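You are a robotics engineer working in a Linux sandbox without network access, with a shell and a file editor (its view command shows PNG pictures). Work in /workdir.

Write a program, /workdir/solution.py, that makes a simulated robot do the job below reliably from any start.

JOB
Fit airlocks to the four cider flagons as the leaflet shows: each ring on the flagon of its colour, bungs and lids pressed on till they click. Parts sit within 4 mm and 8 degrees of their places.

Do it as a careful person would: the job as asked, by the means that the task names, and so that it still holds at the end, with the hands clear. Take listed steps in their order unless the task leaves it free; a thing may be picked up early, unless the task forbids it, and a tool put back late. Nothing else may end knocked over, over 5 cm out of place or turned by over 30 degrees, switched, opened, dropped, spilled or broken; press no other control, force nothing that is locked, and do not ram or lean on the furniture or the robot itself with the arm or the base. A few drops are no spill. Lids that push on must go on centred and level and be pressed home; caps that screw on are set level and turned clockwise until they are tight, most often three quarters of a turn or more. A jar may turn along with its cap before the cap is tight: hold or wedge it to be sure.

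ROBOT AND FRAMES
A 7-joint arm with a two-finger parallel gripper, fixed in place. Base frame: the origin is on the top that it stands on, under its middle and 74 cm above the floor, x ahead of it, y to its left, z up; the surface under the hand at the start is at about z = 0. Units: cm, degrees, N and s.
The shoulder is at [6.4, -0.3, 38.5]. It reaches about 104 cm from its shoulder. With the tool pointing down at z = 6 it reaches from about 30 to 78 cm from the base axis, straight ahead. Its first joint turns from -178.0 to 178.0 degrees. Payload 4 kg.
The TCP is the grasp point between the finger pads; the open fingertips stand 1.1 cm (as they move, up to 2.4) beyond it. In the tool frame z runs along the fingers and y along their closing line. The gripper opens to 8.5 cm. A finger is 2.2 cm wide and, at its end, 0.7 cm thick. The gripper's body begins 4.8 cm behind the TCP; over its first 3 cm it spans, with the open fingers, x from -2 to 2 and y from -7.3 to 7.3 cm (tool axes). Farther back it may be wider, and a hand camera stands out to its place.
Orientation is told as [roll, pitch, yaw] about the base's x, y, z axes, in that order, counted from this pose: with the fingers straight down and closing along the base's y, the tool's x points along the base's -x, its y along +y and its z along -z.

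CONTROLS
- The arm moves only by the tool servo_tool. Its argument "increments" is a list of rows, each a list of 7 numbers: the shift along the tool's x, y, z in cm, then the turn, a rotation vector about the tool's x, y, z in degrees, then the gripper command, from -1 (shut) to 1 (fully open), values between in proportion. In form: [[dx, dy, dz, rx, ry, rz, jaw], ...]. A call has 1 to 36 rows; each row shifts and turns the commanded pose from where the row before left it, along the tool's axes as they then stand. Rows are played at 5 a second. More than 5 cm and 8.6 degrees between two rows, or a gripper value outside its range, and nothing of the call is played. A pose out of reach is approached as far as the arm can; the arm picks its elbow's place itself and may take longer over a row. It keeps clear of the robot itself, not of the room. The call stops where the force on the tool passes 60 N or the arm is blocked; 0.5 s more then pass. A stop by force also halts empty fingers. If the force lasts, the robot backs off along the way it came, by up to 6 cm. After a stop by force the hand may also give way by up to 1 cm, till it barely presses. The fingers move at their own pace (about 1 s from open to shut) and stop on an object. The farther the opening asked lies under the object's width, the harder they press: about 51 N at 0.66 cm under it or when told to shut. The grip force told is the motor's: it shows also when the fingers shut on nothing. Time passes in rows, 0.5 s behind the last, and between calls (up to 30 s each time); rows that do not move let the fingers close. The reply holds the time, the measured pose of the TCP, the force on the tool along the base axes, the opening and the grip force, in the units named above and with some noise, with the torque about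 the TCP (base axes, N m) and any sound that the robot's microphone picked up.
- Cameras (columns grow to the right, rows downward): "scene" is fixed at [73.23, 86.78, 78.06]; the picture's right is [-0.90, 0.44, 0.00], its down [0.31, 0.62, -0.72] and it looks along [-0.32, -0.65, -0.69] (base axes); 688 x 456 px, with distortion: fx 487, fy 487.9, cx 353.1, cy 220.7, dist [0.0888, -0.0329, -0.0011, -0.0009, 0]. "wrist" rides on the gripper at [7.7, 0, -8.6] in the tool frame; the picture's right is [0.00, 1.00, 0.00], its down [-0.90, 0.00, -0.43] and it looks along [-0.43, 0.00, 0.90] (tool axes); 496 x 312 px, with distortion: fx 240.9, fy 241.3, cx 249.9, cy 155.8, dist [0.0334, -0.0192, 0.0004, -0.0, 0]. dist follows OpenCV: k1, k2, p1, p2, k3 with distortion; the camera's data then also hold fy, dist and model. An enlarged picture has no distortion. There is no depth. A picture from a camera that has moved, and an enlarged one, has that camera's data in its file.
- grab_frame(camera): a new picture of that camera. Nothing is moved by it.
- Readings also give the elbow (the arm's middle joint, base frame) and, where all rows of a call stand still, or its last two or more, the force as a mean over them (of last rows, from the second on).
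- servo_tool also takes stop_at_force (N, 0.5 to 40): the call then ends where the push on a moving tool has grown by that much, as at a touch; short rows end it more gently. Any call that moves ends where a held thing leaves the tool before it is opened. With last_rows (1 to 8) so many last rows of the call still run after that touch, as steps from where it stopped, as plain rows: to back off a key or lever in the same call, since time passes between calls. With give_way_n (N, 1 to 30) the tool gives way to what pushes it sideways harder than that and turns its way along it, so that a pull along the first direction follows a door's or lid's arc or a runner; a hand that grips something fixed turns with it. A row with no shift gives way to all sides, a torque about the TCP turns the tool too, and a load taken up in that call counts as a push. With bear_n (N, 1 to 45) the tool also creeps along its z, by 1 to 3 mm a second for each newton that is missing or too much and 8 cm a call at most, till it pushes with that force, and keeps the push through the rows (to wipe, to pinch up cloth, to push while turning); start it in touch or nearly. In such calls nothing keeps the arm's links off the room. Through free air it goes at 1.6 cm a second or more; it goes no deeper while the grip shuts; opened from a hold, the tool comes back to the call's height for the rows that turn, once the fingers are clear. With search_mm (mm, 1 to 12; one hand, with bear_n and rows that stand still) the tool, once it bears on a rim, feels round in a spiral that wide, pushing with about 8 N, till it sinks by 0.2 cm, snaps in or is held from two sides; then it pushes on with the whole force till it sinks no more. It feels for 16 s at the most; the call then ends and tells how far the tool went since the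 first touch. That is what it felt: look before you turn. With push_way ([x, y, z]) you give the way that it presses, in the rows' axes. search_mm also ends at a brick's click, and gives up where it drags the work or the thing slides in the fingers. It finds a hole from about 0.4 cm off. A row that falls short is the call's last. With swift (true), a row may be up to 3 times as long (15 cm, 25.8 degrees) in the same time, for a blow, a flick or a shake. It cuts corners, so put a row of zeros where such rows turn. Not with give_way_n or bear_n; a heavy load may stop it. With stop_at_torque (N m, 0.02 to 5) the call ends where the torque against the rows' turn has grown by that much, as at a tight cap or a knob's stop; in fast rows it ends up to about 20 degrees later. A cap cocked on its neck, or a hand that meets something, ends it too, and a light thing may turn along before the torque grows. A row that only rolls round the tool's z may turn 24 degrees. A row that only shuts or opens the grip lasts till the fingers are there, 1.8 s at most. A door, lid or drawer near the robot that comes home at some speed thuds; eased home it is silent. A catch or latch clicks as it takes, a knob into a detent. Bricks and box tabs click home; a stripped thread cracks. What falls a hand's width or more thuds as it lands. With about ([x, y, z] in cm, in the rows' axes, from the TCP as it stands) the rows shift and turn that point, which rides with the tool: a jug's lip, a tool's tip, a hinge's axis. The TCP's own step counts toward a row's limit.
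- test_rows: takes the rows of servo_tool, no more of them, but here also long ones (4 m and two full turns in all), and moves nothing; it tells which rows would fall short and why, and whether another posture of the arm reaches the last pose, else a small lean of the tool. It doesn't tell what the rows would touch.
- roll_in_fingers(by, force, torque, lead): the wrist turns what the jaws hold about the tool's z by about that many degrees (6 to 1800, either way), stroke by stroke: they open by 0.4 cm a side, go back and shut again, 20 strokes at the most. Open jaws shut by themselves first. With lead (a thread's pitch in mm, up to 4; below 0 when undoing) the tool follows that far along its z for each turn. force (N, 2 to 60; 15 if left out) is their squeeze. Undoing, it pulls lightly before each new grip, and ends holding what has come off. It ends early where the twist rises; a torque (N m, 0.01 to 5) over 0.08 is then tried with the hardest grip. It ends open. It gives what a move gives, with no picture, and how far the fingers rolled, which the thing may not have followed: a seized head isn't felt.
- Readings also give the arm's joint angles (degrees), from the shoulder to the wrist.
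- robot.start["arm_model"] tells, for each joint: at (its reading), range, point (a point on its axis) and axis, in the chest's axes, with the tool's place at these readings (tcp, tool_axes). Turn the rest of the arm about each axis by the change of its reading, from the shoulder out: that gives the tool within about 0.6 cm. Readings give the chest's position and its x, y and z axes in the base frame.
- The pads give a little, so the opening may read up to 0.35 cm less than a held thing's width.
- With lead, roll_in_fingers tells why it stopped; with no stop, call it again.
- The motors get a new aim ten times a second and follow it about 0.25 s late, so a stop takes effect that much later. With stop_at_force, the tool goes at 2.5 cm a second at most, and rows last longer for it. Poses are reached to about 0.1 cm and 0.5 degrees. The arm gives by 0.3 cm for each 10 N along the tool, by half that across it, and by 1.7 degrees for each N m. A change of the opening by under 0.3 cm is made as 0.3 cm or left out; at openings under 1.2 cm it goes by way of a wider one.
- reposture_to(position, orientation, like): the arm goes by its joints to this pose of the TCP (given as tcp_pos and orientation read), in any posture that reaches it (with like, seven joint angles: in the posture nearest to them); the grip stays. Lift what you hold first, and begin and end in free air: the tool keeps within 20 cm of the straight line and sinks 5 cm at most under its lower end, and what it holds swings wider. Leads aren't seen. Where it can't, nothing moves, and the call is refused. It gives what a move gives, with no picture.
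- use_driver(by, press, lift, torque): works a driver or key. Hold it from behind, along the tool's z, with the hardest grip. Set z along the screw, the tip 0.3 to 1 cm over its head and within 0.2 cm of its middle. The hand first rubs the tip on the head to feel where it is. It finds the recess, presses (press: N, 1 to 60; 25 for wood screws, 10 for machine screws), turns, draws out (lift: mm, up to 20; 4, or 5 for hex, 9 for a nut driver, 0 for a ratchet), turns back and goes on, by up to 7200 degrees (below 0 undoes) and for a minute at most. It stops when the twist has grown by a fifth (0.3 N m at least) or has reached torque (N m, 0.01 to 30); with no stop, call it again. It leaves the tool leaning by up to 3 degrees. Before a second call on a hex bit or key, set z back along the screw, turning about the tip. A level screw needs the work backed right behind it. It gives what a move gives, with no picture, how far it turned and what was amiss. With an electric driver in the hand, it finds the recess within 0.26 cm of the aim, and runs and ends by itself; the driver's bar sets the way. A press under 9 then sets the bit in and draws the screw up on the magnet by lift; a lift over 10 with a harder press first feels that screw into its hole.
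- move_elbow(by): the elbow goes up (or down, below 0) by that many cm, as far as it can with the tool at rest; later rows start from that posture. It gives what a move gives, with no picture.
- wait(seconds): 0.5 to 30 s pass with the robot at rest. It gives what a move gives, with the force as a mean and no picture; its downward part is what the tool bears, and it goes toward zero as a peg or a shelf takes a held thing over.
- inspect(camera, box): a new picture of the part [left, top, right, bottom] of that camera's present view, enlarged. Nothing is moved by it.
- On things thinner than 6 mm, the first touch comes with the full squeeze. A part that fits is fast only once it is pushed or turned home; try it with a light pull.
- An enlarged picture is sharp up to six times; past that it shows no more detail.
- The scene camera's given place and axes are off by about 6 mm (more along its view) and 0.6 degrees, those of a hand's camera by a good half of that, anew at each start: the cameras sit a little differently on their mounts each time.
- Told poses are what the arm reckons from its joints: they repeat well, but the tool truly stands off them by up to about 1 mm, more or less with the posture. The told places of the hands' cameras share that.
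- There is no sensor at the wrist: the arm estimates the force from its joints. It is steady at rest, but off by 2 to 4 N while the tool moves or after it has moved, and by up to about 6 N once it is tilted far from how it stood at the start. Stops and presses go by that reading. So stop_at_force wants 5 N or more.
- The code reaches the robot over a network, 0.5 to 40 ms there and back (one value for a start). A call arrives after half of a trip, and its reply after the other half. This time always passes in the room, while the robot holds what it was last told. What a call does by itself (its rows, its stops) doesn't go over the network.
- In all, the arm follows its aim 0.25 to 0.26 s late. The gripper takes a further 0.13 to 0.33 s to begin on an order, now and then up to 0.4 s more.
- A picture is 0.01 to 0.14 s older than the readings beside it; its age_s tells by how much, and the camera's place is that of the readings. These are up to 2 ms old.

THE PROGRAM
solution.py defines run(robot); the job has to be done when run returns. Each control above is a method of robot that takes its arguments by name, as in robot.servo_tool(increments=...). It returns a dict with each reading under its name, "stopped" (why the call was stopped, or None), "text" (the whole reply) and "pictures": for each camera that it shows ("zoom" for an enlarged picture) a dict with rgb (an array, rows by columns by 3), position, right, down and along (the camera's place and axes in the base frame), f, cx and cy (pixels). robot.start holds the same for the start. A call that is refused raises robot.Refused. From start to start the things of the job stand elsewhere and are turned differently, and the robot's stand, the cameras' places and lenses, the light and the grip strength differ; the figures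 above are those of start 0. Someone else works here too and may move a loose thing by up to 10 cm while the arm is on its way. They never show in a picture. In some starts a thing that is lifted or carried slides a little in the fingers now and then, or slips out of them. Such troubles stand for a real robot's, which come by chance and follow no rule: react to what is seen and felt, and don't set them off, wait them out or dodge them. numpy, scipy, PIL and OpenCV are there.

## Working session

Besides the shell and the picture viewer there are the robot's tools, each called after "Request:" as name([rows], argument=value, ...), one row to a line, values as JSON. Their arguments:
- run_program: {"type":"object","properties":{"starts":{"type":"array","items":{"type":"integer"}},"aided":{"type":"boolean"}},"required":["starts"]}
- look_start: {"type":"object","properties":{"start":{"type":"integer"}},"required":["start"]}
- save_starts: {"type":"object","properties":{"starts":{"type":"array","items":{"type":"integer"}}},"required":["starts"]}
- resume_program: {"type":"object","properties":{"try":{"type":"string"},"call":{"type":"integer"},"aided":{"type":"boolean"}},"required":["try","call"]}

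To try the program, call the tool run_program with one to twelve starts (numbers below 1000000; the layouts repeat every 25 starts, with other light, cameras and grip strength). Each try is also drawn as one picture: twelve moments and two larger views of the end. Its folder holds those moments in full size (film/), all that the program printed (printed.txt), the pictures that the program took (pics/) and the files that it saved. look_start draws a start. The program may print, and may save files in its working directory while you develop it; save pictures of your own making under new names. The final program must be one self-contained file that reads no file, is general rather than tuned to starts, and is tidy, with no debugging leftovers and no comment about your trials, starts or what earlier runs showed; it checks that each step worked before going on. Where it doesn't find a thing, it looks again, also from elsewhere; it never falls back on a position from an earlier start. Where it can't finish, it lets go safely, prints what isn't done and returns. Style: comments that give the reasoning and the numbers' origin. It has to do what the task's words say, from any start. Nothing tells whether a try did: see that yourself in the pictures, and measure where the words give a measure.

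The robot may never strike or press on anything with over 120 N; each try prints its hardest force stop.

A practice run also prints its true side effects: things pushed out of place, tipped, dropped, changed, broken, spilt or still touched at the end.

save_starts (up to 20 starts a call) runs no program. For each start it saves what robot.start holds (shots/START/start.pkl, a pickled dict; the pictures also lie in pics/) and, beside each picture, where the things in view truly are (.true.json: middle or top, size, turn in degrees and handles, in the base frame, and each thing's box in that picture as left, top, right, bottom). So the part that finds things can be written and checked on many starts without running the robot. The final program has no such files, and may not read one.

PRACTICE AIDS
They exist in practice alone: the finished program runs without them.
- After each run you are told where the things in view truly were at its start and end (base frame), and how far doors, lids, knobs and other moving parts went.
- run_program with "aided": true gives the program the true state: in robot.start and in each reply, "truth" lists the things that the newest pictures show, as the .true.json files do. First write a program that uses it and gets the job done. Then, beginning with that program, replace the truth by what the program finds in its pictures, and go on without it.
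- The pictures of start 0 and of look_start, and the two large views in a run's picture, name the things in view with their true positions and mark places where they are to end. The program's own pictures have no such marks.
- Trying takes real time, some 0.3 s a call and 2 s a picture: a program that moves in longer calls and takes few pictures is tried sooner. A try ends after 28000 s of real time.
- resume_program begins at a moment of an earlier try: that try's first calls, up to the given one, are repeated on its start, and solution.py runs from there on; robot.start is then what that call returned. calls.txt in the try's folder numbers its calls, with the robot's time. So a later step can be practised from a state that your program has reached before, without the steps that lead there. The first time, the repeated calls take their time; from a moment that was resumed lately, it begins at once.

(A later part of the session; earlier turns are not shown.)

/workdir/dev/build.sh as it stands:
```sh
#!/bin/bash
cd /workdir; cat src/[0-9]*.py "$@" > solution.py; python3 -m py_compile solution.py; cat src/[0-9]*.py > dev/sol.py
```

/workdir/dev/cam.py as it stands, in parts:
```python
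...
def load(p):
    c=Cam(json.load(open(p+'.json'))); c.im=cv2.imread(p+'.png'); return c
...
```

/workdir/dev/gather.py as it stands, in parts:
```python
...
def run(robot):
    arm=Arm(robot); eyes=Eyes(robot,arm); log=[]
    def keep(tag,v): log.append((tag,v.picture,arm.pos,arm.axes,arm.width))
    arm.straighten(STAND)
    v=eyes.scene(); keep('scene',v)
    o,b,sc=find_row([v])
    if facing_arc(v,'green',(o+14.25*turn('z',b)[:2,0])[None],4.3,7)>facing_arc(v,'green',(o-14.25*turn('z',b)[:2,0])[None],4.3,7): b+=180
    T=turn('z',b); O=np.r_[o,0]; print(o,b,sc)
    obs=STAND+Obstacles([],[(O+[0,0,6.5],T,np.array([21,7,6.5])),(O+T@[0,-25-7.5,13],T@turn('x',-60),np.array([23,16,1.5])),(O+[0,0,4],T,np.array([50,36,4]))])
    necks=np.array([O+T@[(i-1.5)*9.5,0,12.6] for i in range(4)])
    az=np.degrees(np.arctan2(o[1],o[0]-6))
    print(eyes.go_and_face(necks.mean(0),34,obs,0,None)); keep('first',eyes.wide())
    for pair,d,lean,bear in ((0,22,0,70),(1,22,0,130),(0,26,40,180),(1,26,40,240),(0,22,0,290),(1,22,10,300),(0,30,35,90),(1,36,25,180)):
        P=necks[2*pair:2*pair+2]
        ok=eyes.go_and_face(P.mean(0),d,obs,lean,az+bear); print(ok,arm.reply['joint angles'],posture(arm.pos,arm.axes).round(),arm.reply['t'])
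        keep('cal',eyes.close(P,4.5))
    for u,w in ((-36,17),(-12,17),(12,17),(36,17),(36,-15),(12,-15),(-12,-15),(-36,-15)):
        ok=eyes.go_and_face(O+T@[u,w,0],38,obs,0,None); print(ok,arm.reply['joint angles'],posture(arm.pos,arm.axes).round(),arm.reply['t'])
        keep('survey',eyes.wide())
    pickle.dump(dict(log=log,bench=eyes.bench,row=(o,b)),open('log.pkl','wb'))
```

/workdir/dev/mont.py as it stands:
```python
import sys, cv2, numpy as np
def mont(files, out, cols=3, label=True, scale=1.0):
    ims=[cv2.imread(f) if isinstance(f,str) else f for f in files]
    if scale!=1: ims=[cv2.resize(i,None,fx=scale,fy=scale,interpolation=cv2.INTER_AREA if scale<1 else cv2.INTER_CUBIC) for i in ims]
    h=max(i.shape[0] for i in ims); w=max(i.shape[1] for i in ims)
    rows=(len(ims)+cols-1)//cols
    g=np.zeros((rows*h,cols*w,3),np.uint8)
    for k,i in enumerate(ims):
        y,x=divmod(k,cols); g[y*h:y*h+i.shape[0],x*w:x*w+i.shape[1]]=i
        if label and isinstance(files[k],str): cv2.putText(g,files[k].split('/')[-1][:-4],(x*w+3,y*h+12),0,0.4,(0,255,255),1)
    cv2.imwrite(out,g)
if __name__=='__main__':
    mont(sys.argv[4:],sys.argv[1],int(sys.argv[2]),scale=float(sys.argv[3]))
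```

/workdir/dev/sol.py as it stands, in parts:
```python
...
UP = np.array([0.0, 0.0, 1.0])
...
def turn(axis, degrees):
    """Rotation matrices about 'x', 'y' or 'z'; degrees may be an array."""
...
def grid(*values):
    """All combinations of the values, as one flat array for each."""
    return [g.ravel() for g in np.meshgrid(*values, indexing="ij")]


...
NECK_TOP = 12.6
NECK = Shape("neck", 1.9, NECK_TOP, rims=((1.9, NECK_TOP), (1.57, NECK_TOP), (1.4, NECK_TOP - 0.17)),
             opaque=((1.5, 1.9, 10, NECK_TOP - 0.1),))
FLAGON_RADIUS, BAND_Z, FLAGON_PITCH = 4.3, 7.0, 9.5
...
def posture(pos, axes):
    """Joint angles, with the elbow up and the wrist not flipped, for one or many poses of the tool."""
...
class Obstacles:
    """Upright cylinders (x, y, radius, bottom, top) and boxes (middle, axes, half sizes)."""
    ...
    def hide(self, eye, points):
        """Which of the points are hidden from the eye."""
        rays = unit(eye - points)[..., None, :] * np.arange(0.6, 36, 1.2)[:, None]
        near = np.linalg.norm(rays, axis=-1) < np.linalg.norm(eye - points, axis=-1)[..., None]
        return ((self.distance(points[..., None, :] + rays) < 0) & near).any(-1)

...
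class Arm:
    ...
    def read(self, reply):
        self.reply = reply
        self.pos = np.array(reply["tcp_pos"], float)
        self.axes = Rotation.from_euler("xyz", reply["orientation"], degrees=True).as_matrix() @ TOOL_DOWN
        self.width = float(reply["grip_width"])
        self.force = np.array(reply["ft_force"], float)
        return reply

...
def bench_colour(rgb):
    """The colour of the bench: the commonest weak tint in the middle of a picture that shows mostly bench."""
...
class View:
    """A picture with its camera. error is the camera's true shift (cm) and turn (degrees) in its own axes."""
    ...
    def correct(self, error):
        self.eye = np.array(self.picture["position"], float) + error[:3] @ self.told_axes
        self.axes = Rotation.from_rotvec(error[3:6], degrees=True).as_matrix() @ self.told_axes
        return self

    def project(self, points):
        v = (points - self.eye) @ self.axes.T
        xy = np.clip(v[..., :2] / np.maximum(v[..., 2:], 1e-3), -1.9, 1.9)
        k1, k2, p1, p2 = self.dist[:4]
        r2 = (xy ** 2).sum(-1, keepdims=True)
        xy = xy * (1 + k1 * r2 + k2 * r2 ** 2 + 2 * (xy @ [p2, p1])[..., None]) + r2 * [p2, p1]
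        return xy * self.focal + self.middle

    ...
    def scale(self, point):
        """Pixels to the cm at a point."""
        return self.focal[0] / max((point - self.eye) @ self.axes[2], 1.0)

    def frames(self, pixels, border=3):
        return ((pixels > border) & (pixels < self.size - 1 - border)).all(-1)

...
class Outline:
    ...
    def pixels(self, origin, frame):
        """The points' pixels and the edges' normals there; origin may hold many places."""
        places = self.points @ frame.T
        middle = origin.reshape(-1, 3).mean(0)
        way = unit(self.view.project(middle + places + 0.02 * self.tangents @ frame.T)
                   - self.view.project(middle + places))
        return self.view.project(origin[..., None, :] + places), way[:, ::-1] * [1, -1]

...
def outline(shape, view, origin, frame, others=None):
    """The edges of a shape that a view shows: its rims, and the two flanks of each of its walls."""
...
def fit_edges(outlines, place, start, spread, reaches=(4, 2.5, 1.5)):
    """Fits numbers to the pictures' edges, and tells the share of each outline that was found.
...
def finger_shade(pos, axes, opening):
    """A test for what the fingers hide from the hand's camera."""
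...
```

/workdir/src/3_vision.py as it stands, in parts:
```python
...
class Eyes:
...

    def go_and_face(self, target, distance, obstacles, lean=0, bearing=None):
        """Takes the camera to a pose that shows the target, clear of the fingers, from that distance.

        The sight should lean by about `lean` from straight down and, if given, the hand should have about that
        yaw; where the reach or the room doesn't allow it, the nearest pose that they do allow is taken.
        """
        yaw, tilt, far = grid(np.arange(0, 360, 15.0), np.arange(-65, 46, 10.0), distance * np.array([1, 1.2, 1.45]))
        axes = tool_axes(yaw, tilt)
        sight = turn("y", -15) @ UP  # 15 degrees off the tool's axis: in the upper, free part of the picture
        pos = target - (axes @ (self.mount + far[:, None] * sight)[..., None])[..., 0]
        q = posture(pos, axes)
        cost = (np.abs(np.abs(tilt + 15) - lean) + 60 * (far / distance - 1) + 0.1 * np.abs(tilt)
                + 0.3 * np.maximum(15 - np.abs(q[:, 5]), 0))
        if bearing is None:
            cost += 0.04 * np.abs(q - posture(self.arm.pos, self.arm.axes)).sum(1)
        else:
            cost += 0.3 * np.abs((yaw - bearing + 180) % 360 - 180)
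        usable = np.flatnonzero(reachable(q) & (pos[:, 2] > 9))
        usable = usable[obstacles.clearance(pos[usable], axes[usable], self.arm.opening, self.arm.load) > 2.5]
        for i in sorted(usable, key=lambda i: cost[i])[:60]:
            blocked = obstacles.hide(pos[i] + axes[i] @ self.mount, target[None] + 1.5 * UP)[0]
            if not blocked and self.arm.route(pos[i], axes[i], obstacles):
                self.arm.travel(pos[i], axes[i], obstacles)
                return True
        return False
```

Request:
run_program(starts=[0,7])

```text
start 0: the program ran to its end; ended at 55 s after 29 calls; force stops 0; side effects: none; picture: runs/005_start0/film.png
truly, at the start (base frame, cm): neck ring middle [37.1, -16.7, 0.6], turned 121.0 degrees; airlock cup middle [62.8, 14.6, 3.9], turned 31.0 degrees; float bell middle [20.9, 25.5, 1.7], turned 18.0 degrees; neck ring middle [18.0, -3.9, 0.6], turned 55.0 degrees; airlock cup middle [74.7, 42.6, 1.7], turned -24.0 degrees; float bell middle [45.4, -3.1, 1.7], turned 49.0 degrees; neck ring middle [33.3, 14.0, 0.6], turned 152.0 degrees; airlock cup middle [63.9, 1.8, 3.9], turned -55.0 degrees; float bell middle [39.2, 32.6, 1.7], turned -23.0 degrees; neck ring middle [14.7, -18.7, 0.6], turned -36.0 degrees; airlock cup middle [57.1, 52.1, 3.9], turned -142.0 degrees; float bell middle [28.2, -5.2, 1.7], turned 77.0 degrees; rubber bung middle [56.8, 4.9, 1.5], turned 83.0 degrees; airlock lid middle [45.8, -14.4, 0.7], turned 150.0 degrees; rubber bung middle [54.7, 46.3, 1.5], turned 125.0 degrees; airlock lid middle [29.1, -22.4, 0.7], turned -140.0 degrees
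truly, at the end (base frame, cm): neck ring middle [37.1, -16.7, 0.6], turned 121.0 degrees; airlock cup middle [62.8, 14.6, 3.9], turned 31.0 degrees; float bell middle [20.9, 25.5, 1.7], turned 18.0 degrees; neck ring middle [18.0, -3.9, 0.6], turned 55.0 degrees; airlock cup middle [74.7, 42.6, 1.7], turned -24.0 degrees; float bell middle [45.4, -3.1, 1.7], turned 49.0 degrees; neck ring middle [33.3, 14.0, 0.6], turned 152.0 degrees; airlock cup middle [63.9, 1.8, 3.9], turned -55.0 degrees; float bell middle [39.2, 32.6, 1.7], turned -23.0 degrees; neck ring middle [14.7, -18.7, 0.6], turned -36.0 degrees; airlock cup middle [57.1, 52.1, 3.9], turned -142.0 degrees; rubber bung middle [56.8, 4.9, 1.5], turned 83.0 degrees; airlock lid middle [45.8, -14.4, 0.7], turned 150.0 degrees; rubber bung middle [54.7, 46.3, 1.5], turned 125.0 degrees; airlock lid middle [29.1, -22.4, 0.7], turned -140.0 degrees; rubber bung middle [35.8, 26.1, 1.5], turned -131.0 degrees
[42.1 10.3] 45.0 0.7830578088760376
True
True [46.1, 19.6, 21.1, 121.5, 8.7, 47.4, -121.9] [  30.   19.    0.  121.   17.   49. -132.] 20.5
True [41.7, 24.5, 6.3, 111.9, 18.2, 39.0, -79.9] [ 37.  25.   0. 112.  22.  40. -84.] 23.5
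True [3.7, 33.1, -9.4, 91.9, 6.0, 80.2, -0.3] [10. 33.  0. 92.  2. 80.  4.] 28.0
True [27.5, 48.0, -19.3, 65.0, 27.0, 91.8, 27.0] [37. 46.  0. 66. 15. 88. 35.] 32.0
True [-47.0, 30.8, -48.4, 114.8, 12.4, 52.5, 113.1] [-12.  22.  -0. 116. -14.  53. 142.] 38.0
True [-10.6, 40.5, -42.6, 90.7, 24.2, 61.2, 97.6] [ 15.  33.   0.  92.  -6.  58. 123.] 42.0
True [-13.6, 10.7, 2.6, 113.6, -14.7, 64.0, -51.2] [-16.  11.  -0. 114. -14.  64. -52.] 49.0
True [10.8, 32.6, -18.1, 68.0, 8.5, 86.1, -12.8] [21. 31.  0. 69. -1. 86. -6.] 54.6
False [10.8, 32.6, -18.1, 68.0, 8.5, 86.1, -12.8] [21. 31.  0. 69. -1. 86. -6.] 54.6
False [10.8, 32.6, -18.1, 68.0, 8.5, 86.1, -12.8] [21. 31.  0. 69. -1. 86. -6.] 54.6
False [10.8, 32.6, -18.1, 68.0, 8.5, 86.1, -12.8] [21. 31.  0. 69. -1. 86. -6.] 54.6
False [10.8, 32.6, -18.1, 68.0, 8.5, 86.1, -12.8] [21. 31.  0. 69. -1. 86. -6.] 54.6
False [10.8, 32.6, -18.1, 68.0, 8.5, 86.1, -12.8] [21. 31.  0. 69. -1. 86. -6.] 54.6
False [10.8, 32.6, -18.1, 68.0, 8.5, 86.1, -12.8] [21. 31.  0. 69. -1. 86. -6.] 54.6
False [10.8, 32.6, -18.1, 68.0, 8.5, 86.1, -12.8] [21. 31.  0. 69. -1. 86. -6.] 54.6
False [10.8, 32.6, -18.1, 68.0, 8.5, 86.1, -12.8] [21. 31.  0. 69. -1. 86. -6.] 54.6

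start 7: the program ran to its end; ended at 70 s after 31 calls; force stops 0; side effects: none; picture: runs/005_start7/film.png
truly, at the start (base frame, cm): neck ring middle [81.0, 26.0, 0.6], turned 51.0 degrees; airlock cup middle [35.4, -7.2, 1.7], turned 52.0 degrees; float bell middle [44.9, -20.6, 1.7], turned 143.0 degrees; neck ring middle [70.1, 41.5, 0.6], turned 72.0 degrees; airlock cup middle [57.8, 3.1, 3.9], turned -175.0 degrees; float bell middle [59.3, 9.9, 1.7], turned -140.0 degrees; neck ring middle [58.7, 44.0, 0.6], turned -94.0 degrees; airlock cup middle [30.8, 15.4, 3.9], turned 24.0 degrees; float bell middle [67.9, 7.2, 1.7], turned -93.0 degrees; neck ring middle [83.5, 38.0, 0.6], turned -100.0 degrees; airlock cup middle [36.1, 23.9, 3.9], turned 135.0 degrees; float bell middle [67.2, -7.6, 1.7], turned 112.0 degrees; rubber bung middle [36.1, -12.2, 1.5], turned 75.0 degrees; airlock lid middle [75.4, 4.2, 0.7], turned 55.0 degrees; rubber bung middle [42.2, -7.3, 1.5], turned -136.0 degrees; airlock lid middle [77.2, 54.7, 0.7], turned 112.0 degrees
truly, at the end (base frame, cm): neck ring middle [81.0, 26.0, 0.6], turned 51.0 degrees; airlock cup middle [35.4, -7.2, 1.7], turned 52.0 degrees; float bell middle [44.9, -20.6, 1.7], turned 143.0 degrees; neck ring middle [70.1, 41.5, 0.6], turned 72.0 degrees; airlock cup middle [57.8, 3.1, 3.9], turned -175.0 degrees; float bell middle [59.3, 9.9, 1.7], turned -140.0 degrees; neck ring middle [58.7, 44.0, 0.6], turned -94.0 degrees; airlock cup middle [30.8, 15.4, 3.9], turned 24.0 degrees; float bell middle [67.9, 7.2, 1.7], turned -93.0 degrees; neck ring middle [83.5, 38.0, 0.6], turned -100.0 degrees; airlock cup middle [36.1, 23.9, 3.9], turned 135.0 degrees; float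 bell middle [67.2, -7.6, 1.7], turned 112.0 degrees; rubber bung middle [36.1, -12.2, 1.5], turned 75.0 degrees; airlock lid middle [75.4, 4.2, 0.7], turned 55.0 degrees; rubber bung middle [42.2, -7.3, 1.5], turned -136.0 degrees; airlock lid middle [77.2, 54.7, 0.7], turned 112.0 degrees
[52.3 15.1] 225.0 0.6184645295143127
True
True [39.5, 53.4, 15.6, 55.1, 0.4, 80.0, -119.4] [  33.   53.    0.   55.   13.   81. -126.] 21.7
True [33.1, 17.2, 6.3, 124.5, 20.8, 31.9, -74.5] [ 28.  17.   0. 124.  24.  33. -78.] 29.4
True [18.5, 62.3, -12.5, 27.7, 8.5, 105.2, -9.7] [ 21.  62.   0.  28.  -2. 105.  -6.] 40.3
True [18.9, 38.5, -20.4, 84.1, 27.8, 81.4, 28.3] [31. 37.  0. 85. 17. 78. 38.] 46.8
True [-4.8, 60.0, -44.9, 53.9, 24.0, 82.6, 106.6] [ 11.  53.   0.  55. -13.  81. 127.] 51.2
True [-25.1, 36.6, -47.5, 100.5, 25.7, 58.4, 103.4] [  6.  28.   0. 102.  -5.  54. 132.] 56.9
True [10.3, 39.8, 2.9, 66.2, -17.3, 76.4, -78.4] [  9.  40.   0.  66. -15.  76. -80.] 65.6
True [3.9, 24.0, -13.0, 81.0, 5.2, 80.5, -2.0] [12. 23.  0. 81.  0. 80.  3.] 69.7
False [3.9, 24.0, -13.0, 81.0, 5.2, 80.5, -2.0] [12. 23.  0. 81.  0. 80.  3.] 69.7
False [3.9, 24.0, -13.0, 81.0, 5.2, 80.5, -2.0] [12. 23.  0. 81.  0. 80.  3.] 69.7
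False [3.9, 24.0, -13.0, 81.0, 5.2, 80.5, -2.0] [12. 23.  0. 81.  0. 80.  3.] 69.7
False [3.9, 24.0, -13.0, 81.0, 5.2, 80.5, -2.0] [12. 23.  0. 81.  0. 80.  3.] 69.7
False [3.9, 24.0, -13.0, 81.0, 5.2, 80.5, -2.0] [12. 23.  0. 81.  0. 80.  3.] 69.7
False [3.9, 24.0, -13.0, 81.0, 5.2, 80.5, -2.0] [12. 23.  0. 81.  0. 80.  3.] 69.7
False [3.9, 24.0, -13.0, 81.0, 5.2, 80.5, -2.0] [12. 23.  0. 81.  0. 80.  3.] 69.7
False [3.9, 24.0, -13.0, 81.0, 5.2, 80.5, -2.0] [12. 23.  0. 81.  0. 80.  3.] 69.7
```

```bash
cd /workdir; python3 - <<'EOF'
s=open('src/3_vision.py').read()
s=s.replace("def go_and_face(self, target, distance, obstacles, lean=0, bearing=None):","def go_and_face(self, target, distance, bench, lean=0, bearing=None):")
s=s.replace("""        yaw, tilt, far = grid(np.arange(0, 360, 15.0)""","""        obstacles, solid = bench.obstacles(), bench.fixtures()
        yaw, tilt, far = grid(np.arange(0, 360, 15.0)""")
s=s.replace("blocked = obstacles.hide(pos[i]","blocked = solid.hide(pos[i]")
open('src/3_vision.py','w').write(s)
s=open('dev/gather.py').read()
s=s.replace("    necks=np","    fx=Obstacles(obs.cylinders,obs.boxes[:-1]); ob=obs\n    class obs:\n        obstacles=lambda:ob\n        fixtures=lambda:fx\n    necks=np")
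s=s.replace("print(ok,arm.reply['joint angles'],posture(arm.pos,arm.axes).round(),arm.reply['t'])","ok or print('no')")
open('dev/gather.py','w').write(s)
EOF
dev/build.sh dev/gather.py
```

```text
(no output)
```

Request:
run_program(starts=[0,1,2,4,5,7,9,11])

```text
start 0: the program ran to its end; ended at 89 s after 36 calls; force stops 0; side effects: none; picture: runs/006_start0/film.png
truly, at the start (base frame, cm): neck ring middle [37.1, -16.7, 0.6], turned 121.0 degrees; airlock cup middle [62.8, 14.6, 3.9], turned 31.0 degrees; float bell middle [20.9, 25.5, 1.7], turned 18.0 degrees; neck ring middle [18.0, -3.9, 0.6], turned 55.0 degrees; airlock cup middle [74.7, 42.6, 1.7], turned -24.0 degrees; float bell middle [45.4, -3.1, 1.7], turned 49.0 degrees; neck ring middle [33.3, 14.0, 0.6], turned 152.0 degrees; airlock cup middle [63.9, 1.8, 3.9], turned -55.0 degrees; float bell middle [39.2, 32.6, 1.7], turned -23.0 degrees; neck ring middle [14.7, -18.7, 0.6], turned -36.0 degrees; airlock cup middle [57.1, 52.1, 3.9], turned -142.0 degrees; float bell middle [28.2, -5.2, 1.7], turned 77.0 degrees; rubber bung middle [56.8, 4.9, 1.5], turned 83.0 degrees; airlock lid middle [45.8, -14.4, 0.7], turned 150.0 degrees; rubber bung middle [54.7, 46.3, 1.5], turned 125.0 degrees; airlock lid middle [29.1, -22.4, 0.7], turned -140.0 degrees
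truly, at the end (base frame, cm): neck ring middle [37.1, -16.7, 0.6], turned 121.0 degrees; airlock cup middle [62.8, 14.6, 3.9], turned 31.0 degrees; float bell middle [20.9, 25.5, 1.7], turned 18.0 degrees; neck ring middle [18.0, -3.9, 0.6], turned 55.0 degrees; airlock cup middle [74.7, 42.6, 1.7], turned -24.0 degrees; float bell middle [45.4, -3.1, 1.7], turned 49.0 degrees; neck ring middle [33.3, 14.0, 0.6], turned 152.0 degrees; airlock cup middle [63.9, 1.8, 3.9], turned -55.0 degrees; float bell middle [39.2, 32.6, 1.7], turned -23.0 degrees; neck ring middle [14.7, -18.7, 0.6], turned -36.0 degrees; airlock cup middle [57.1, 52.1, 3.9], turned -142.0 degrees; float bell middle [28.2, -5.2, 1.7], turned 77.0 degrees; rubber bung middle [56.8, 4.9, 1.5], turned 83.0 degrees; airlock lid middle [45.8, -14.4, 0.7], turned 150.0 degrees; rubber bung middle [54.7, 46.3, 1.5], turned 125.0 degrees; airlock lid middle [29.1, -22.4, 0.7], turned -140.0 degrees
[42.1 10.3] 45.0 0.7833366394042969
True
no

start 1: the program ran to its end; ended at 102 s after 39 calls; force stops 0; side effects: none; picture: runs/006_start1/film.png
truly, at the start (base frame, cm): neck ring middle [45.4, -29.1, 0.6], turned -64.0 degrees; airlock cup middle [35.2, 35.4, 3.9], turned -24.0 degrees; float bell middle [71.7, 44.2, 1.7], turned -89.0 degrees; neck ring middle [28.5, 26.7, 0.6], turned -140.0 degrees; airlock cup middle [70.6, 13.0, 1.7], turned -42.0 degrees; float bell middle [56.5, -1.6, 1.7], turned 30.0 degrees; neck ring middle [40.6, 17.0, 0.6], turned -125.0 degrees; airlock cup middle [64.3, 9.1, 3.9], turned 16.0 degrees; float bell middle [33.6, -6.9, 1.7], turned -145.0 degrees; neck ring middle [39.6, -18.0, 0.6], turned -127.0 degrees; airlock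 cup middle [69.7, 5.7, 3.9], turned 155.0 degrees; float bell middle [34.3, 8.3, 1.7], turned 85.0 degrees; rubber bung middle [67.3, 32.3, 1.5], turned -48.0 degrees; airlock lid middle [53.0, -11.2, 0.7], turned 81.0 degrees; rubber bung middle [49.8, 28.3, 1.5], turned -71.0 degrees; airlock lid middle [24.0, -21.6, 0.7], turned 58.0 degrees
truly, at the end (base frame, cm): neck ring middle [45.4, -29.1, 0.6], turned -64.0 degrees; airlock cup middle [35.2, 35.4, 3.9], turned -24.0 degrees; float bell middle [71.7, 44.2, 1.7], turned -89.0 degrees; neck ring middle [28.5, 26.7, 0.6], turned -140.0 degrees; airlock cup middle [70.6, 13.0, 1.7], turned -42.0 degrees; float bell middle [56.5, -1.6, 1.7], turned 30.0 degrees; neck ring middle [40.6, 17.0, 0.6], turned -125.0 degrees; airlock cup middle [64.3, 9.1, 3.9], turned 16.0 degrees; float bell middle [33.6, -6.9, 1.7], turned -145.0 degrees; neck ring middle [39.6, -18.0, 0.6], turned -127.0 degrees; airlock cup middle [69.7, 5.7, 3.9], turned 155.0 degrees; float bell middle [34.3, 8.3, 1.7], turned 85.0 degrees; rubber bung middle [67.3, 32.3, 1.5], turned -48.0 degrees; airlock lid middle [53.0, -11.2, 0.7], turned 81.0 degrees; rubber bung middle [49.8, 28.3, 1.5], turned -71.0 degrees; airlock lid middle [24.0, -21.6, 0.7], turned 58.0 degrees
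[49.9  8.5] 45.0 0.7679335474967957
True

start 2: the program ran to its end; ended at 89 s after 36 calls; force stops 0; side effects: none; picture: runs/006_start2/film.png
truly, at the start (base frame, cm): airlock cup middle [41.0, 4.8, 3.9], turned 38.0 degrees; float bell middle [45.2, -30.9, 1.7], turned 4.0 degrees; neck ring middle [-11.9, -37.5, 0.6], turned -168.0 degrees; airlock cup middle [44.4, -12.0, 3.9], turned 156.0 degrees; float bell middle [34.1, -42.9, 1.7], turned -136.0 degrees; neck ring middle [25.8, -41.4, 0.6], turned -136.0 degrees; airlock cup middle [42.2, -39.2, 3.9], turned 12.0 degrees; float bell middle [44.3, -6.2, 1.7], turned 36.0 degrees; neck ring middle [7.8, -15.7, 0.6], turned 86.0 degrees; airlock cup middle [76.4, -27.2, 3.9], turned -99.0 degrees; float bell middle [35.8, -13.5, 1.7], turned -145.0 degrees; rubber bung middle [48.2, 6.2, 1.5], turned -113.0 degrees; airlock lid middle [6.0, -36.4, 0.7], turned 122.0 degrees; rubber bung middle [50.0, -38.2, 1.5], turned 0.0 degrees; airlock lid middle [16.1, -35.3, 0.7], turned -34.0 degrees; rubber bung middle [77.1, -33.8, 1.5], turned 119.0 degrees
truly, at the end (base frame, cm): neck ring middle [8.3, -27.8, 0.6], turned 21.0 degrees; airlock cup middle [41.0, 4.8, 3.9], turned 38.0 degrees; float bell middle [45.2, -30.9, 1.7], turned 4.0 degrees; neck ring middle [-11.9, -37.5, 0.6], turned -168.0 degrees; airlock cup middle [44.4, -12.0, 3.9], turned 156.0 degrees; float bell middle [34.1, -42.9, 1.7], turned -136.0 degrees; neck ring middle [25.8, -41.4, 0.6], turned -136.0 degrees; airlock cup middle [42.2, -39.2, 3.9], turned 12.0 degrees; float bell middle [44.3, -6.2, 1.7], turned 36.0 degrees; neck ring middle [7.8, -15.7, 0.6], turned 86.0 degrees; airlock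 cup middle [76.4, -27.2, 3.9], turned -99.0 degrees; float bell middle [35.8, -13.5, 1.7], turned -145.0 degrees; rubber bung middle [48.2, 6.2, 1.5], turned -113.0 degrees; airlock lid middle [6.0, -36.4, 0.7], turned 122.0 degrees; rubber bung middle [50.0, -38.2, 1.5], turned 0.0 degrees; airlock lid middle [16.1, -35.3, 0.7], turned -34.0 degrees
[ 32.5 -23.9] 0.0 0.7662866115570068
True
no

start 4: the program ran to its end; ended at 91 s after 37 calls; force stops 0; side effects: none; picture: runs/006_start4/film.png
truly, at the start (base frame, cm): neck ring middle [29.5, 30.2, 0.6], turned 143.0 degrees; airlock cup middle [69.4, 53.7, 3.9], turned -47.0 degrees; float bell middle [32.6, 23.4, 1.7], turned 116.0 degrees; neck ring middle [39.1, -7.9, 0.6], turned -163.0 degrees; airlock cup middle [63.4, 20.4, 3.9], turned 70.0 degrees; float bell middle [42.0, 43.1, 1.7], turned 93.0 degrees; neck ring middle [50.3, 8.5, 0.6], turned 104.0 degrees; airlock cup middle [83.4, 28.6, 3.9], turned -175.0 degrees; float bell middle [65.4, 10.3, 1.7], turned 84.0 degrees; neck ring middle [44.1, 0.9, 0.6], turned -114.0 degrees; airlock cup middle [68.7, 29.9, 3.9], turned -98.0 degrees; float bell middle [60.0, 11.8, 1.7], turned 100.0 degrees; rubber bung middle [59.5, 47.9, 1.5], turned -164.0 degrees; airlock lid middle [43.2, 32.5, 0.7], turned -74.0 degrees; rubber bung middle [38.1, 36.9, 1.5], turned -92.0 degrees; airlock lid middle [56.3, 1.1, 0.7], turned -150.0 degrees
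truly, at the end (base frame, cm): neck ring middle [29.5, 30.2, 0.6], turned 143.0 degrees; airlock cup middle [69.4, 53.7, 3.9], turned -47.0 degrees; float bell middle [32.6, 23.4, 1.7], turned 116.0 degrees; neck ring middle [39.1, -7.9, 0.6], turned -163.0 degrees; airlock cup middle [63.4, 20.4, 3.9], turned 70.0 degrees; float bell middle [42.0, 43.1, 1.7], turned 93.0 degrees; neck ring middle [50.3, 8.5, 0.6], turned 104.0 degrees; airlock cup middle [83.4, 28.6, 3.9], turned -175.0 degrees; float bell middle [65.4, 10.3, 1.7], turned 84.0 degrees; neck ring middle [44.1, 0.9, 0.6], turned -114.0 degrees; airlock cup middle [68.7, 29.9, 3.9], turned -98.0 degrees; float bell middle [60.0, 11.8, 1.7], turned 100.0 degrees; rubber bung middle [59.5, 47.9, 1.5], turned -164.0 degrees; airlock lid middle [43.2, 32.5, 0.7], turned -74.0 degrees; rubber bung middle [38.1, 36.9, 1.5], turned -92.0 degrees; airlock lid middle [56.3, 1.1, 0.7], turned -150.0 degrees
[52.3 25.9] 43.5 0.7568864226341248
True

start 5: the program ran to its end; ended at 102 s after 38 calls; force stops 0; side effects: none; picture: runs/006_start5/film.png
truly, at the start (base frame, cm): neck ring middle [43.0, -14.9, 0.6], turned 125.0 degrees; airlock cup middle [84.6, 3.5, 3.9], turned -156.0 degrees; float bell middle [28.9, 16.9, 1.7], turned -14.0 degrees; neck ring middle [21.4, -17.5, 0.6], turned 176.0 degrees; airlock cup middle [54.3, -0.8, 3.9], turned 55.0 degrees; float bell middle [53.9, 20.4, 1.7], turned -56.0 degrees; neck ring middle [17.4, 2.9, 0.6], turned -87.0 degrees; airlock cup middle [75.9, 25.7, 1.7], turned 134.0 degrees; float bell middle [47.8, -20.4, 1.7], turned -51.0 degrees; neck ring middle [14.1, -29.8, 0.6], turned 28.0 degrees; airlock cup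 middle [60.5, -5.3, 3.9], turned -152.0 degrees; float bell middle [43.3, -5.9, 1.7], turned 152.0 degrees; rubber bung middle [58.2, 31.9, 1.5], turned -145.0 degrees; airlock lid middle [19.6, -7.8, 0.7], turned 66.0 degrees; rubber bung middle [48.2, 31.2, 1.5], turned 103.0 degrees; airlock lid middle [49.3, -8.9, 0.7], turned 176.0 degrees
truly, at the end (base frame, cm): neck ring middle [43.0, -14.9, 0.6], turned 125.0 degrees; airlock cup middle [84.6, 3.5, 3.9], turned -156.0 degrees; float bell middle [28.9, 16.9, 1.7], turned -14.0 degrees; neck ring middle [21.4, -17.5, 0.6], turned 176.0 degrees; airlock cup middle [54.3, -0.8, 3.9], turned 55.0 degrees; float bell middle [53.9, 20.4, 1.7], turned -56.0 degrees; neck ring middle [17.4, 2.9, 0.6], turned -87.0 degrees; airlock cup middle [75.9, 25.7, 1.7], turned 134.0 degrees; float bell middle [47.8, -20.4, 1.7], turned -51.0 degrees; neck ring middle [14.1, -29.8, 0.6], turned 28.0 degrees; airlock cup middle [60.5, -5.3, 3.9], turned -152.0 degrees; float bell middle [43.3, -5.9, 1.7], turned 152.0 degrees; rubber bung middle [58.2, 31.9, 1.5], turned -145.0 degrees; airlock lid middle [19.6, -7.8, 0.7], turned 66.0 degrees; rubber bung middle [48.2, 31.2, 1.5], turned 103.0 degrees; airlock lid middle [49.3, -8.9, 0.7], turned 176.0 degrees
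[40.9  1.9] 46.5 0.7487797737121582
True

start 7: the program ran to its end; ended at 107 s after 39 calls; force stops 0; side effects: none; picture: runs/006_start7/film.png
truly, at the start (base frame, cm): neck ring middle [81.0, 26.0, 0.6], turned 51.0 degrees; airlock cup middle [35.4, -7.2, 1.7], turned 52.0 degrees; float bell middle [44.9, -20.6, 1.7], turned 143.0 degrees; neck ring middle [70.1, 41.5, 0.6], turned 72.0 degrees; airlock cup middle [57.8, 3.1, 3.9], turned -175.0 degrees; float bell middle [59.3, 9.9, 1.7], turned -140.0 degrees; neck ring middle [58.7, 44.0, 0.6], turned -94.0 degrees; airlock cup middle [30.8, 15.4, 3.9], turned 24.0 degrees; float bell middle [67.9, 7.2, 1.7], turned -93.0 degrees; neck ring middle [83.5, 38.0, 0.6], turned -100.0 degrees; airlock cup middle [36.1, 23.9, 3.9], turned 135.0 degrees; float bell middle [67.2, -7.6, 1.7], turned 112.0 degrees; rubber bung middle [36.1, -12.2, 1.5], turned 75.0 degrees; airlock lid middle [75.4, 4.2, 0.7], turned 55.0 degrees; rubber bung middle [42.2, -7.3, 1.5], turned -136.0 degrees; airlock lid middle [77.2, 54.7, 0.7], turned 112.0 degrees
truly, at the end (base frame, cm): neck ring middle [81.0, 26.0, 0.6], turned 51.0 degrees; airlock cup middle [35.4, -7.2, 1.7], turned 52.0 degrees; float bell middle [44.9, -20.6, 1.7], turned 143.0 degrees; neck ring middle [70.1, 41.5, 0.6], turned 72.0 degrees; airlock cup middle [57.8, 3.1, 3.9], turned -175.0 degrees; float bell middle [59.3, 9.9, 1.7], turned -140.0 degrees; neck ring middle [58.7, 44.0, 0.6], turned -94.0 degrees; airlock cup middle [30.8, 15.4, 3.9], turned 24.0 degrees; float bell middle [67.9, 7.2, 1.7], turned -93.0 degrees; neck ring middle [83.5, 38.0, 0.6], turned -100.0 degrees; airlock cup middle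 [36.1, 23.9, 3.9], turned 135.0 degrees; float bell middle [67.2, -7.6, 1.7], turned 112.0 degrees; rubber bung middle [36.1, -12.2, 1.5], turned 75.0 degrees; airlock lid middle [75.4, 4.2, 0.7], turned 55.0 degrees; rubber bung middle [42.2, -7.3, 1.5], turned -136.0 degrees; airlock lid middle [77.2, 54.7, 0.7], turned 112.0 degrees
[52.3 15.1] 225.0 0.6184645295143127
True

start 9: the program crashed; ended at 2 s after 2 calls; force stops 0; side effects: none; picture: runs/006_start9/film.png
truly, at the start (base frame, cm): neck ring middle [33.9, -4.2, 0.6], turned 146.0 degrees; airlock cup middle [83.7, 29.2, 3.9], turned 21.0 degrees; float bell middle [48.0, 11.0, 1.7], turned -86.0 degrees; neck ring middle [44.2, -24.6, 0.6], turned 138.0 degrees; airlock cup middle [37.1, 43.3, 3.9], turned -108.0 degrees; float bell middle [26.1, 30.4, 1.7], turned -27.0 degrees; neck ring middle [21.0, 14.3, 0.6], turned -83.0 degrees; airlock cup middle [40.8, 30.5, 3.9], turned -43.0 degrees; float bell middle [24.2, 23.2, 1.7], turned -177.0 degrees; neck ring middle [31.2, -13.5, 0.6], turned 28.0 degrees; airlock cup middle [53.8, 8.6, 3.9], turned -143.0 degrees; float bell middle [45.4, 6.8, 1.7], turned 164.0 degrees; rubber bung middle [47.8, 47.6, 1.5], turned -33.0 degrees; airlock lid middle [14.4, 5.7, 0.7], turned 28.0 degrees; rubber bung middle [53.7, 43.4, 1.5], turned -143.0 degrees; airlock lid middle [54.5, -0.3, 0.7], turned 12.0 degrees
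truly, at the end (base frame, cm): neck ring middle [33.9, -4.2, 0.6], turned 146.0 degrees; airlock cup middle [83.7, 29.2, 3.9], turned 21.0 degrees; float bell middle [48.0, 11.0, 1.7], turned -86.0 degrees; neck ring middle [44.2, -24.6, 0.6], turned 138.0 degrees; airlock cup middle [37.1, 43.3, 3.9], turned -108.0 degrees; float bell middle [26.1, 30.4, 1.7], turned -27.0 degrees; neck ring middle [21.0, 14.3, 0.6], turned -83.0 degrees; airlock cup middle [40.8, 30.5, 3.9], turned -43.0 degrees; float bell middle [24.2, 23.2, 1.7], turned -177.0 degrees; neck ring middle [31.2, -13.5, 0.6], turned 28.0 degrees; airlock cup middle [53.8, 8.6, 3.9], turned -143.0 degrees; float bell middle [45.4, 6.8, 1.7], turned 164.0 degrees; rubber bung middle [47.8, 47.6, 1.5], turned -33.0 degrees; airlock lid middle [14.4, 5.7, 0.7], turned 28.0 degrees; rubber bung middle [53.7, 43.4, 1.5], turned -143.0 degrees; airlock lid middle [54.5, -0.3, 0.7], turned 12.0 degrees
Traceback (most recent call last):
  File "solution.py", line 252, in reposture
    self.read(self.robot.reposture_to(position=pos.tolist(), orientation=angles.tolist(),
              ~~~~~~~~~~~~~~~~~~~~~~~^^^^^^^^^^^^^^^^^^^^^^^^^^^^^^^^^^^^^^^^^^^^^^^^^^^^
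Refused: it found no way there; nothing moved

The above exception was the direct cause of the following exception:

Traceback (most recent call last):
  File "solution.py", line 627, in run
    arm.straighten(STAND)
    ~~~~~~~~~~~~~~^^^^^^^
  File "solution.py", line 310, in straighten
    self.reposture(turn("z", bearing) @ [42.0, 0, 0] + [SHOULDER[0], 0, 42], tool_axes(bearing + 180, 0))
    ~~~~~~~~~~~~~~^^^^^^^^^^^^^^^^^^^^^^^^^^^^^^^^^^^^^^^^^^^^^^^^^^^^^^^^^^^^^^^^^^^^^^^^^^^^^^^^^^^^^^^
  File "solution.py", line 255, in reposture
    raise Trouble(f"the arm can't change its posture: {refusal}") from refusal
<run_path>.Trouble: the arm can't change its posture: it found no way there; nothing moved

start 11: the program ran to its end; ended at 104 s after 39 calls; force stops 0; side effects: none; picture: runs/006_start11/film.png
truly, at the start (base frame, cm): neck ring middle [23.4, -37.0, 0.6], turned -84.0 degrees; airlock cup middle [35.9, 25.5, 3.9], turned -56.0 degrees; float bell middle [63.3, 27.4, 1.7], turned 74.0 degrees; neck ring middle [35.3, -24.2, 0.6], turned -12.0 degrees; airlock cup middle [72.5, 29.2, 3.9], turned -172.0 degrees; float bell middle [20.2, -11.8, 1.7], turned 160.0 degrees; airlock cup middle [53.2, 26.5, 3.9], turned 117.0 degrees; float bell middle [33.7, 15.5, 1.7], turned 19.0 degrees; neck ring middle [22.0, -1.2, 0.6], turned -8.0 degrees; airlock cup middle [49.7, 33.0, 3.9], turned -155.0 degrees; float bell middle [41.5, -16.7, 1.7], turned -4.0 degrees; rubber bung middle [53.9, 36.8, 1.5], turned -41.0 degrees; airlock lid middle [15.9, 9.3, 0.7], turned -90.0 degrees; rubber bung middle [42.8, 21.7, 1.5], turned 91.0 degrees; airlock lid middle [49.3, -8.5, 0.7], turned -29.0 degrees; rubber bung middle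 [76.7, 9.1, 1.5], turned -12.0 degrees
truly, at the end (base frame, cm): neck ring middle [23.4, -37.0, 0.6], turned -84.0 degrees; airlock cup middle [35.9, 25.5, 3.9], turned -56.0 degrees; float bell middle [63.3, 27.4, 1.7], turned 74.0 degrees; neck ring middle [35.3, -24.2, 0.6], turned -12.0 degrees; airlock cup middle [72.5, 29.2, 3.9], turned -172.0 degrees; float bell middle [20.2, -11.8, 1.7], turned 160.0 degrees; neck ring middle [28.6, -18.2, 0.6], turned 143.0 degrees; airlock cup middle [53.2, 26.5, 3.9], turned 117.0 degrees; float bell middle [33.7, 15.5, 1.7], turned 19.0 degrees; neck ring middle [22.0, -1.2, 0.6], turned -8.0 degrees; airlock cup middle [49.7, 33.0, 3.9], turned -155.0 degrees; float bell middle [41.5, -16.7, 1.7], turned -4.0 degrees; rubber bung middle [53.9, 36.8, 1.5], turned -41.0 degrees; airlock lid middle [15.9, 9.3, 0.7], turned -90.0 degrees; rubber bung middle [42.8, 21.7, 1.5], turned 91.0 degrees; airlock lid middle [49.3, -8.5, 0.7], turned -29.0 degrees
[41.5 -0.5] 45.0 0.7006754279136658
True
```

```bash
cd /workdir; ls runs/006_start0
```

```text
calls.txt
film
film.png
log.pkl
pics
printed.txt
solution.py
```

```bash
cd /workdir; cat >> src/3_vision.py <<'EOF'
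def best_shift(shape, view, origin, frame, reach, others=None, ways=None):
    """Where, within reach of origin, the shape's edges fit a view best, and their score there.

    The search runs over the level plane unless two other ways are given, first coarsely and then finely.
    """
    ways = np.eye(3)[:2] if ways is None else ways
    pixel = 1 / view.scale(origin)
    for blur in (3.0, 1.2) if reach > 20 * pixel else (1.2,):
        steps = np.arange(-reach, reach + 1e-6, max(0.8 * blur * pixel, reach / 30))
        places = origin + np.column_stack(grid(steps, steps)) @ ways
        scores = outline(shape, view, origin, frame, others).score(places, frame, blur)
        origin, reach = places[scores.argmax()], 7 * pixel
    return origin, float(scores.max())


EOF
cat >> src/4_bench.py <<'EOF'
def row_places(middle, bearing):
    return np.r_[middle[:2], 0] + (np.arange(4)[:, None] - 1.5) * FLAGON_PITCH * turn("z", bearing)[:, 0]


def find_necks(view, middle, bearing):
    """The four flagons' places from a picture from above, given the row to within 4 cm and 6 degrees."""
    steps = np.arange(-4, 4.01, 0.1)
    shifts = np.column_stack(grid(steps, steps, [0]))
    best = (0.0, None)
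    for turned in np.arange(-6, 6.1, 0.75):
        places = row_places(middle, bearing + turned)
        scores = np.mean([outline(NECK, view, p, np.eye(3)).score(p + shifts, np.eye(3), 1.0) for p in places], 0)
        best = max(best, (float(scores.max()), places + shifts[scores.argmax()]), key=lambda b: b[0])
    return best[1], best[0]


def calibrate(views, places):
    """The camera's error and the flagons' places, from pictures of the necks from several sides."""
    level = np.eye(3)
    seen = []
    for view, i in product(views, range(4)):
        if view.frames(view.project(places[i] + NECK_TOP * UP), 1.5 * view.scale(places[i] + NECK_TOP * UP)):
            found, score = best_shift(NECK, view, places[i], level, 1.8)
            if score > 0.2:
                seen.append((view, i, found, view.project(found + NECK_TOP * UP)))

    def place(x):
        for view in views:
            view.correct(x[:6])
        return [(np.r_[x[7 + 2 * i:9 + 2 * i], x[6]], level) for _, i, _, _ in seen]

    # The mount is told to about 0.35 cm and 0.35 degrees; the necks' height is known.
    start, spread = np.r_[np.zeros(7), places[:, :2].ravel()], np.r_[np.full(6, 0.35), SZ, np.full(8, 2.0)]
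    outlines = [outline(NECK, view, found, level) for view, _, found, _ in seen]

    def misses(x):
        off = [view.project(origin + NECK_TOP * UP) - pixel for (view, _, _, pixel), (origin, _) in zip(seen, place(x))]
        return np.r_[np.ravel(off), (x - start) / spread]

    rough = least_squares(misses, start, loss="soft_l1").x
    x, shares = fit_edges(outlines, place, rough, spread / 3, reaches=(2.5, 1.5, 1.5))
    return x[:6], np.c_[x[7:].reshape(4, 2), np.zeros(4)], shares, x[6]
SZ=1.0

EOF
dev/build.sh; cat > dev/logs.py <<'EOF'
import sys,pickle,time,json; sys.path.insert(0,'/workdir/dev')
import sol
from sol import *
from mont import mont
np.set_printoptions(precision=3,suppress=True,linewidth=170)
def views(path,tag,err=np.zeros(6)):
    d=pickle.load(open(path,'rb'))
    return [View(p,d['bench']['scene' if t=='scene' else 'wrist'],err,None if t=='scene' else finger_shade(pos,ax,w)) for t,p,pos,ax,w in d['log'] if t==tag],d
def show(v,items,k=1.5):
    im=cv2.resize(v.rgb.astype(np.uint8)[:,:,::-1].copy(),None,fx=k,fy=k,interpolation=cv2.INTER_CUBIC)
    for sh,o,f in items:
        ol=outline(sh,v,o,f)
        for u in (ol.pixels(o,f)[0]+.5)*k-.5: cv2.circle(im,tuple(np.round(u*16).astype(int)),6,(0,255,0),-1,cv2.LINE_AA,4)
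    return im
EOF
cat > /tmp/t.py <<'EOF'
import sys; sys.path.insert(0,'dev')
from logs import *
C={}
for s in (0,1,2,4,5,7,11):
    f=f'runs/006_start{s}/log.pkl'; (v,),d=views(f,'first'); t=time.time()
    P,sc=find_necks(v,*d['row']); vs,_=views(f,'cal')
    e,P2,sh,z=calibrate(vs,P); C[s]=(e,P2)
    print(s,round(sc,2),e,'dz %.3f'%z,'pitch',np.linalg.norm(np.diff(P2,axis=0),axis=1),'moved',np.linalg.norm(P2-P,axis=1).max().round(2),len(sh),np.round([min(sh),np.mean(sh)],2),round(time.time()-t,1))
    if s==0: mont([show(v,[(NECK,p+z*UP,np.eye(3)) for p in P2]) for v in vs[:4]],'/tmp/a.png',2); print(P2)
pickle.dump(C,open('dev/cal.pkl','wb'))
EOF
python3 /tmp/t.py
```

```text
0 0.59 [-0.253 -0.323  0.03  -0.09  -0.14   0.095] dz 0.116 pitch [9.532 9.266 9.548] moved 0.58 15 [0.27 0.85] 13.2
[[34.444  2.045  0.   ]
 [41.187  8.781  0.   ]
 [47.736 15.337  0.   ]
 [54.496 22.079  0.   ]]
1 0.59 [-0.082 -0.278 -0.251 -0.01   0.205  0.444] dz 0.185 pitch [9.478 9.316 9.474] moved 0.54 11 [0.33 0.8 ] 13.0
2 0.71 [-0.129  0.378 -0.022  0.354  0.126  0.09 ] dz 0.075 pitch [9.538 9.285 9.527] moved 0.81 15 [0.22 0.77] 14.1
4 0.72 [ 0.082  0.158  0.322  0.319  0.317 -0.246] dz 0.139 pitch [9.524 9.279 9.537] moved 0.64 16 [0.76 0.87] 12.5
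5 0.74 [ 0.086  0.448  0.442 -0.06  -0.383  0.118] dz 0.088 pitch [9.529 9.291 9.529] moved 0.76 16 [0.69 0.84] 14.1
7 0.62 [-0.069 -0.105 -0.405  0.288  0.133  0.202] dz 0.165 pitch [9.534 9.289 9.522] moved 0.33 15 [0.7  0.85] 13.0
11 0.76 [-0.011 -0.037  0.185  0.041  0.364 -0.059] dz 0.087 pitch [9.513 9.379 9.547] moved 0.26 16 [0.26 0.77] 13.7
```

View /tmp/a.png

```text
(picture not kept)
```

```bash
cd /workdir
cat > /tmp/t.py <<'EOF'
import sys; sys.path.insert(0,'dev')
from logs import *
C=pickle.load(open('dev/cal.pkl','rb')); ims=[]
for s,ks in ((0,(2,4)),(5,(0,4)),(7,(3,5)),(11,(2,7))):
    vs,d=views(f'runs/006_start{s}/log.pkl','survey',C[s][0])
    for k in ks:
        v=vs[k]; b=bench_colour(v.rgb); print(s,k,v.bench,b,b/b[1]/(v.bench/v.bench[1]))
        f=(cv2.GaussianBlur(v.rgb,(0,0),1.0)+4)/b
        ims.append(v.rgb.astype(np.uint8)[:,:,::-1])
        ims.append(cv2.applyColorMap(np.clip(np.log(f[...,2]/f[...,0])*500+100,0,255).astype(np.uint8),cv2.COLORMAP_TURBO))
mont(ims,'/tmp/a.png',4,scale=.8)
EOF
python3 /tmp/t.py
```

```text
0 2 [143. 142. 130.] [154. 153. 140.] [0.999 1.    0.999]
0 4 [143. 142. 130.] [98. 97. 90.] [1.003 1.    1.013]
5 0 [190. 182. 171.] [134. 125. 112.] [1.027 1.    0.954]
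5 4 [190. 182. 171.] [113. 105.  94.] [1.031 1.    0.953]
7 3 [204. 182. 153.] [167. 150. 124.] [0.993 1.    0.983]
7 5 [204. 182. 153.] [160. 143. 117.] [0.998 1.    0.973]
11 2 [200. 171. 145.] [210. 180. 154.] [0.997 1.    1.009]
11 7 [200. 171. 145.] [211. 181. 154.] [0.997 1.    1.003]
```

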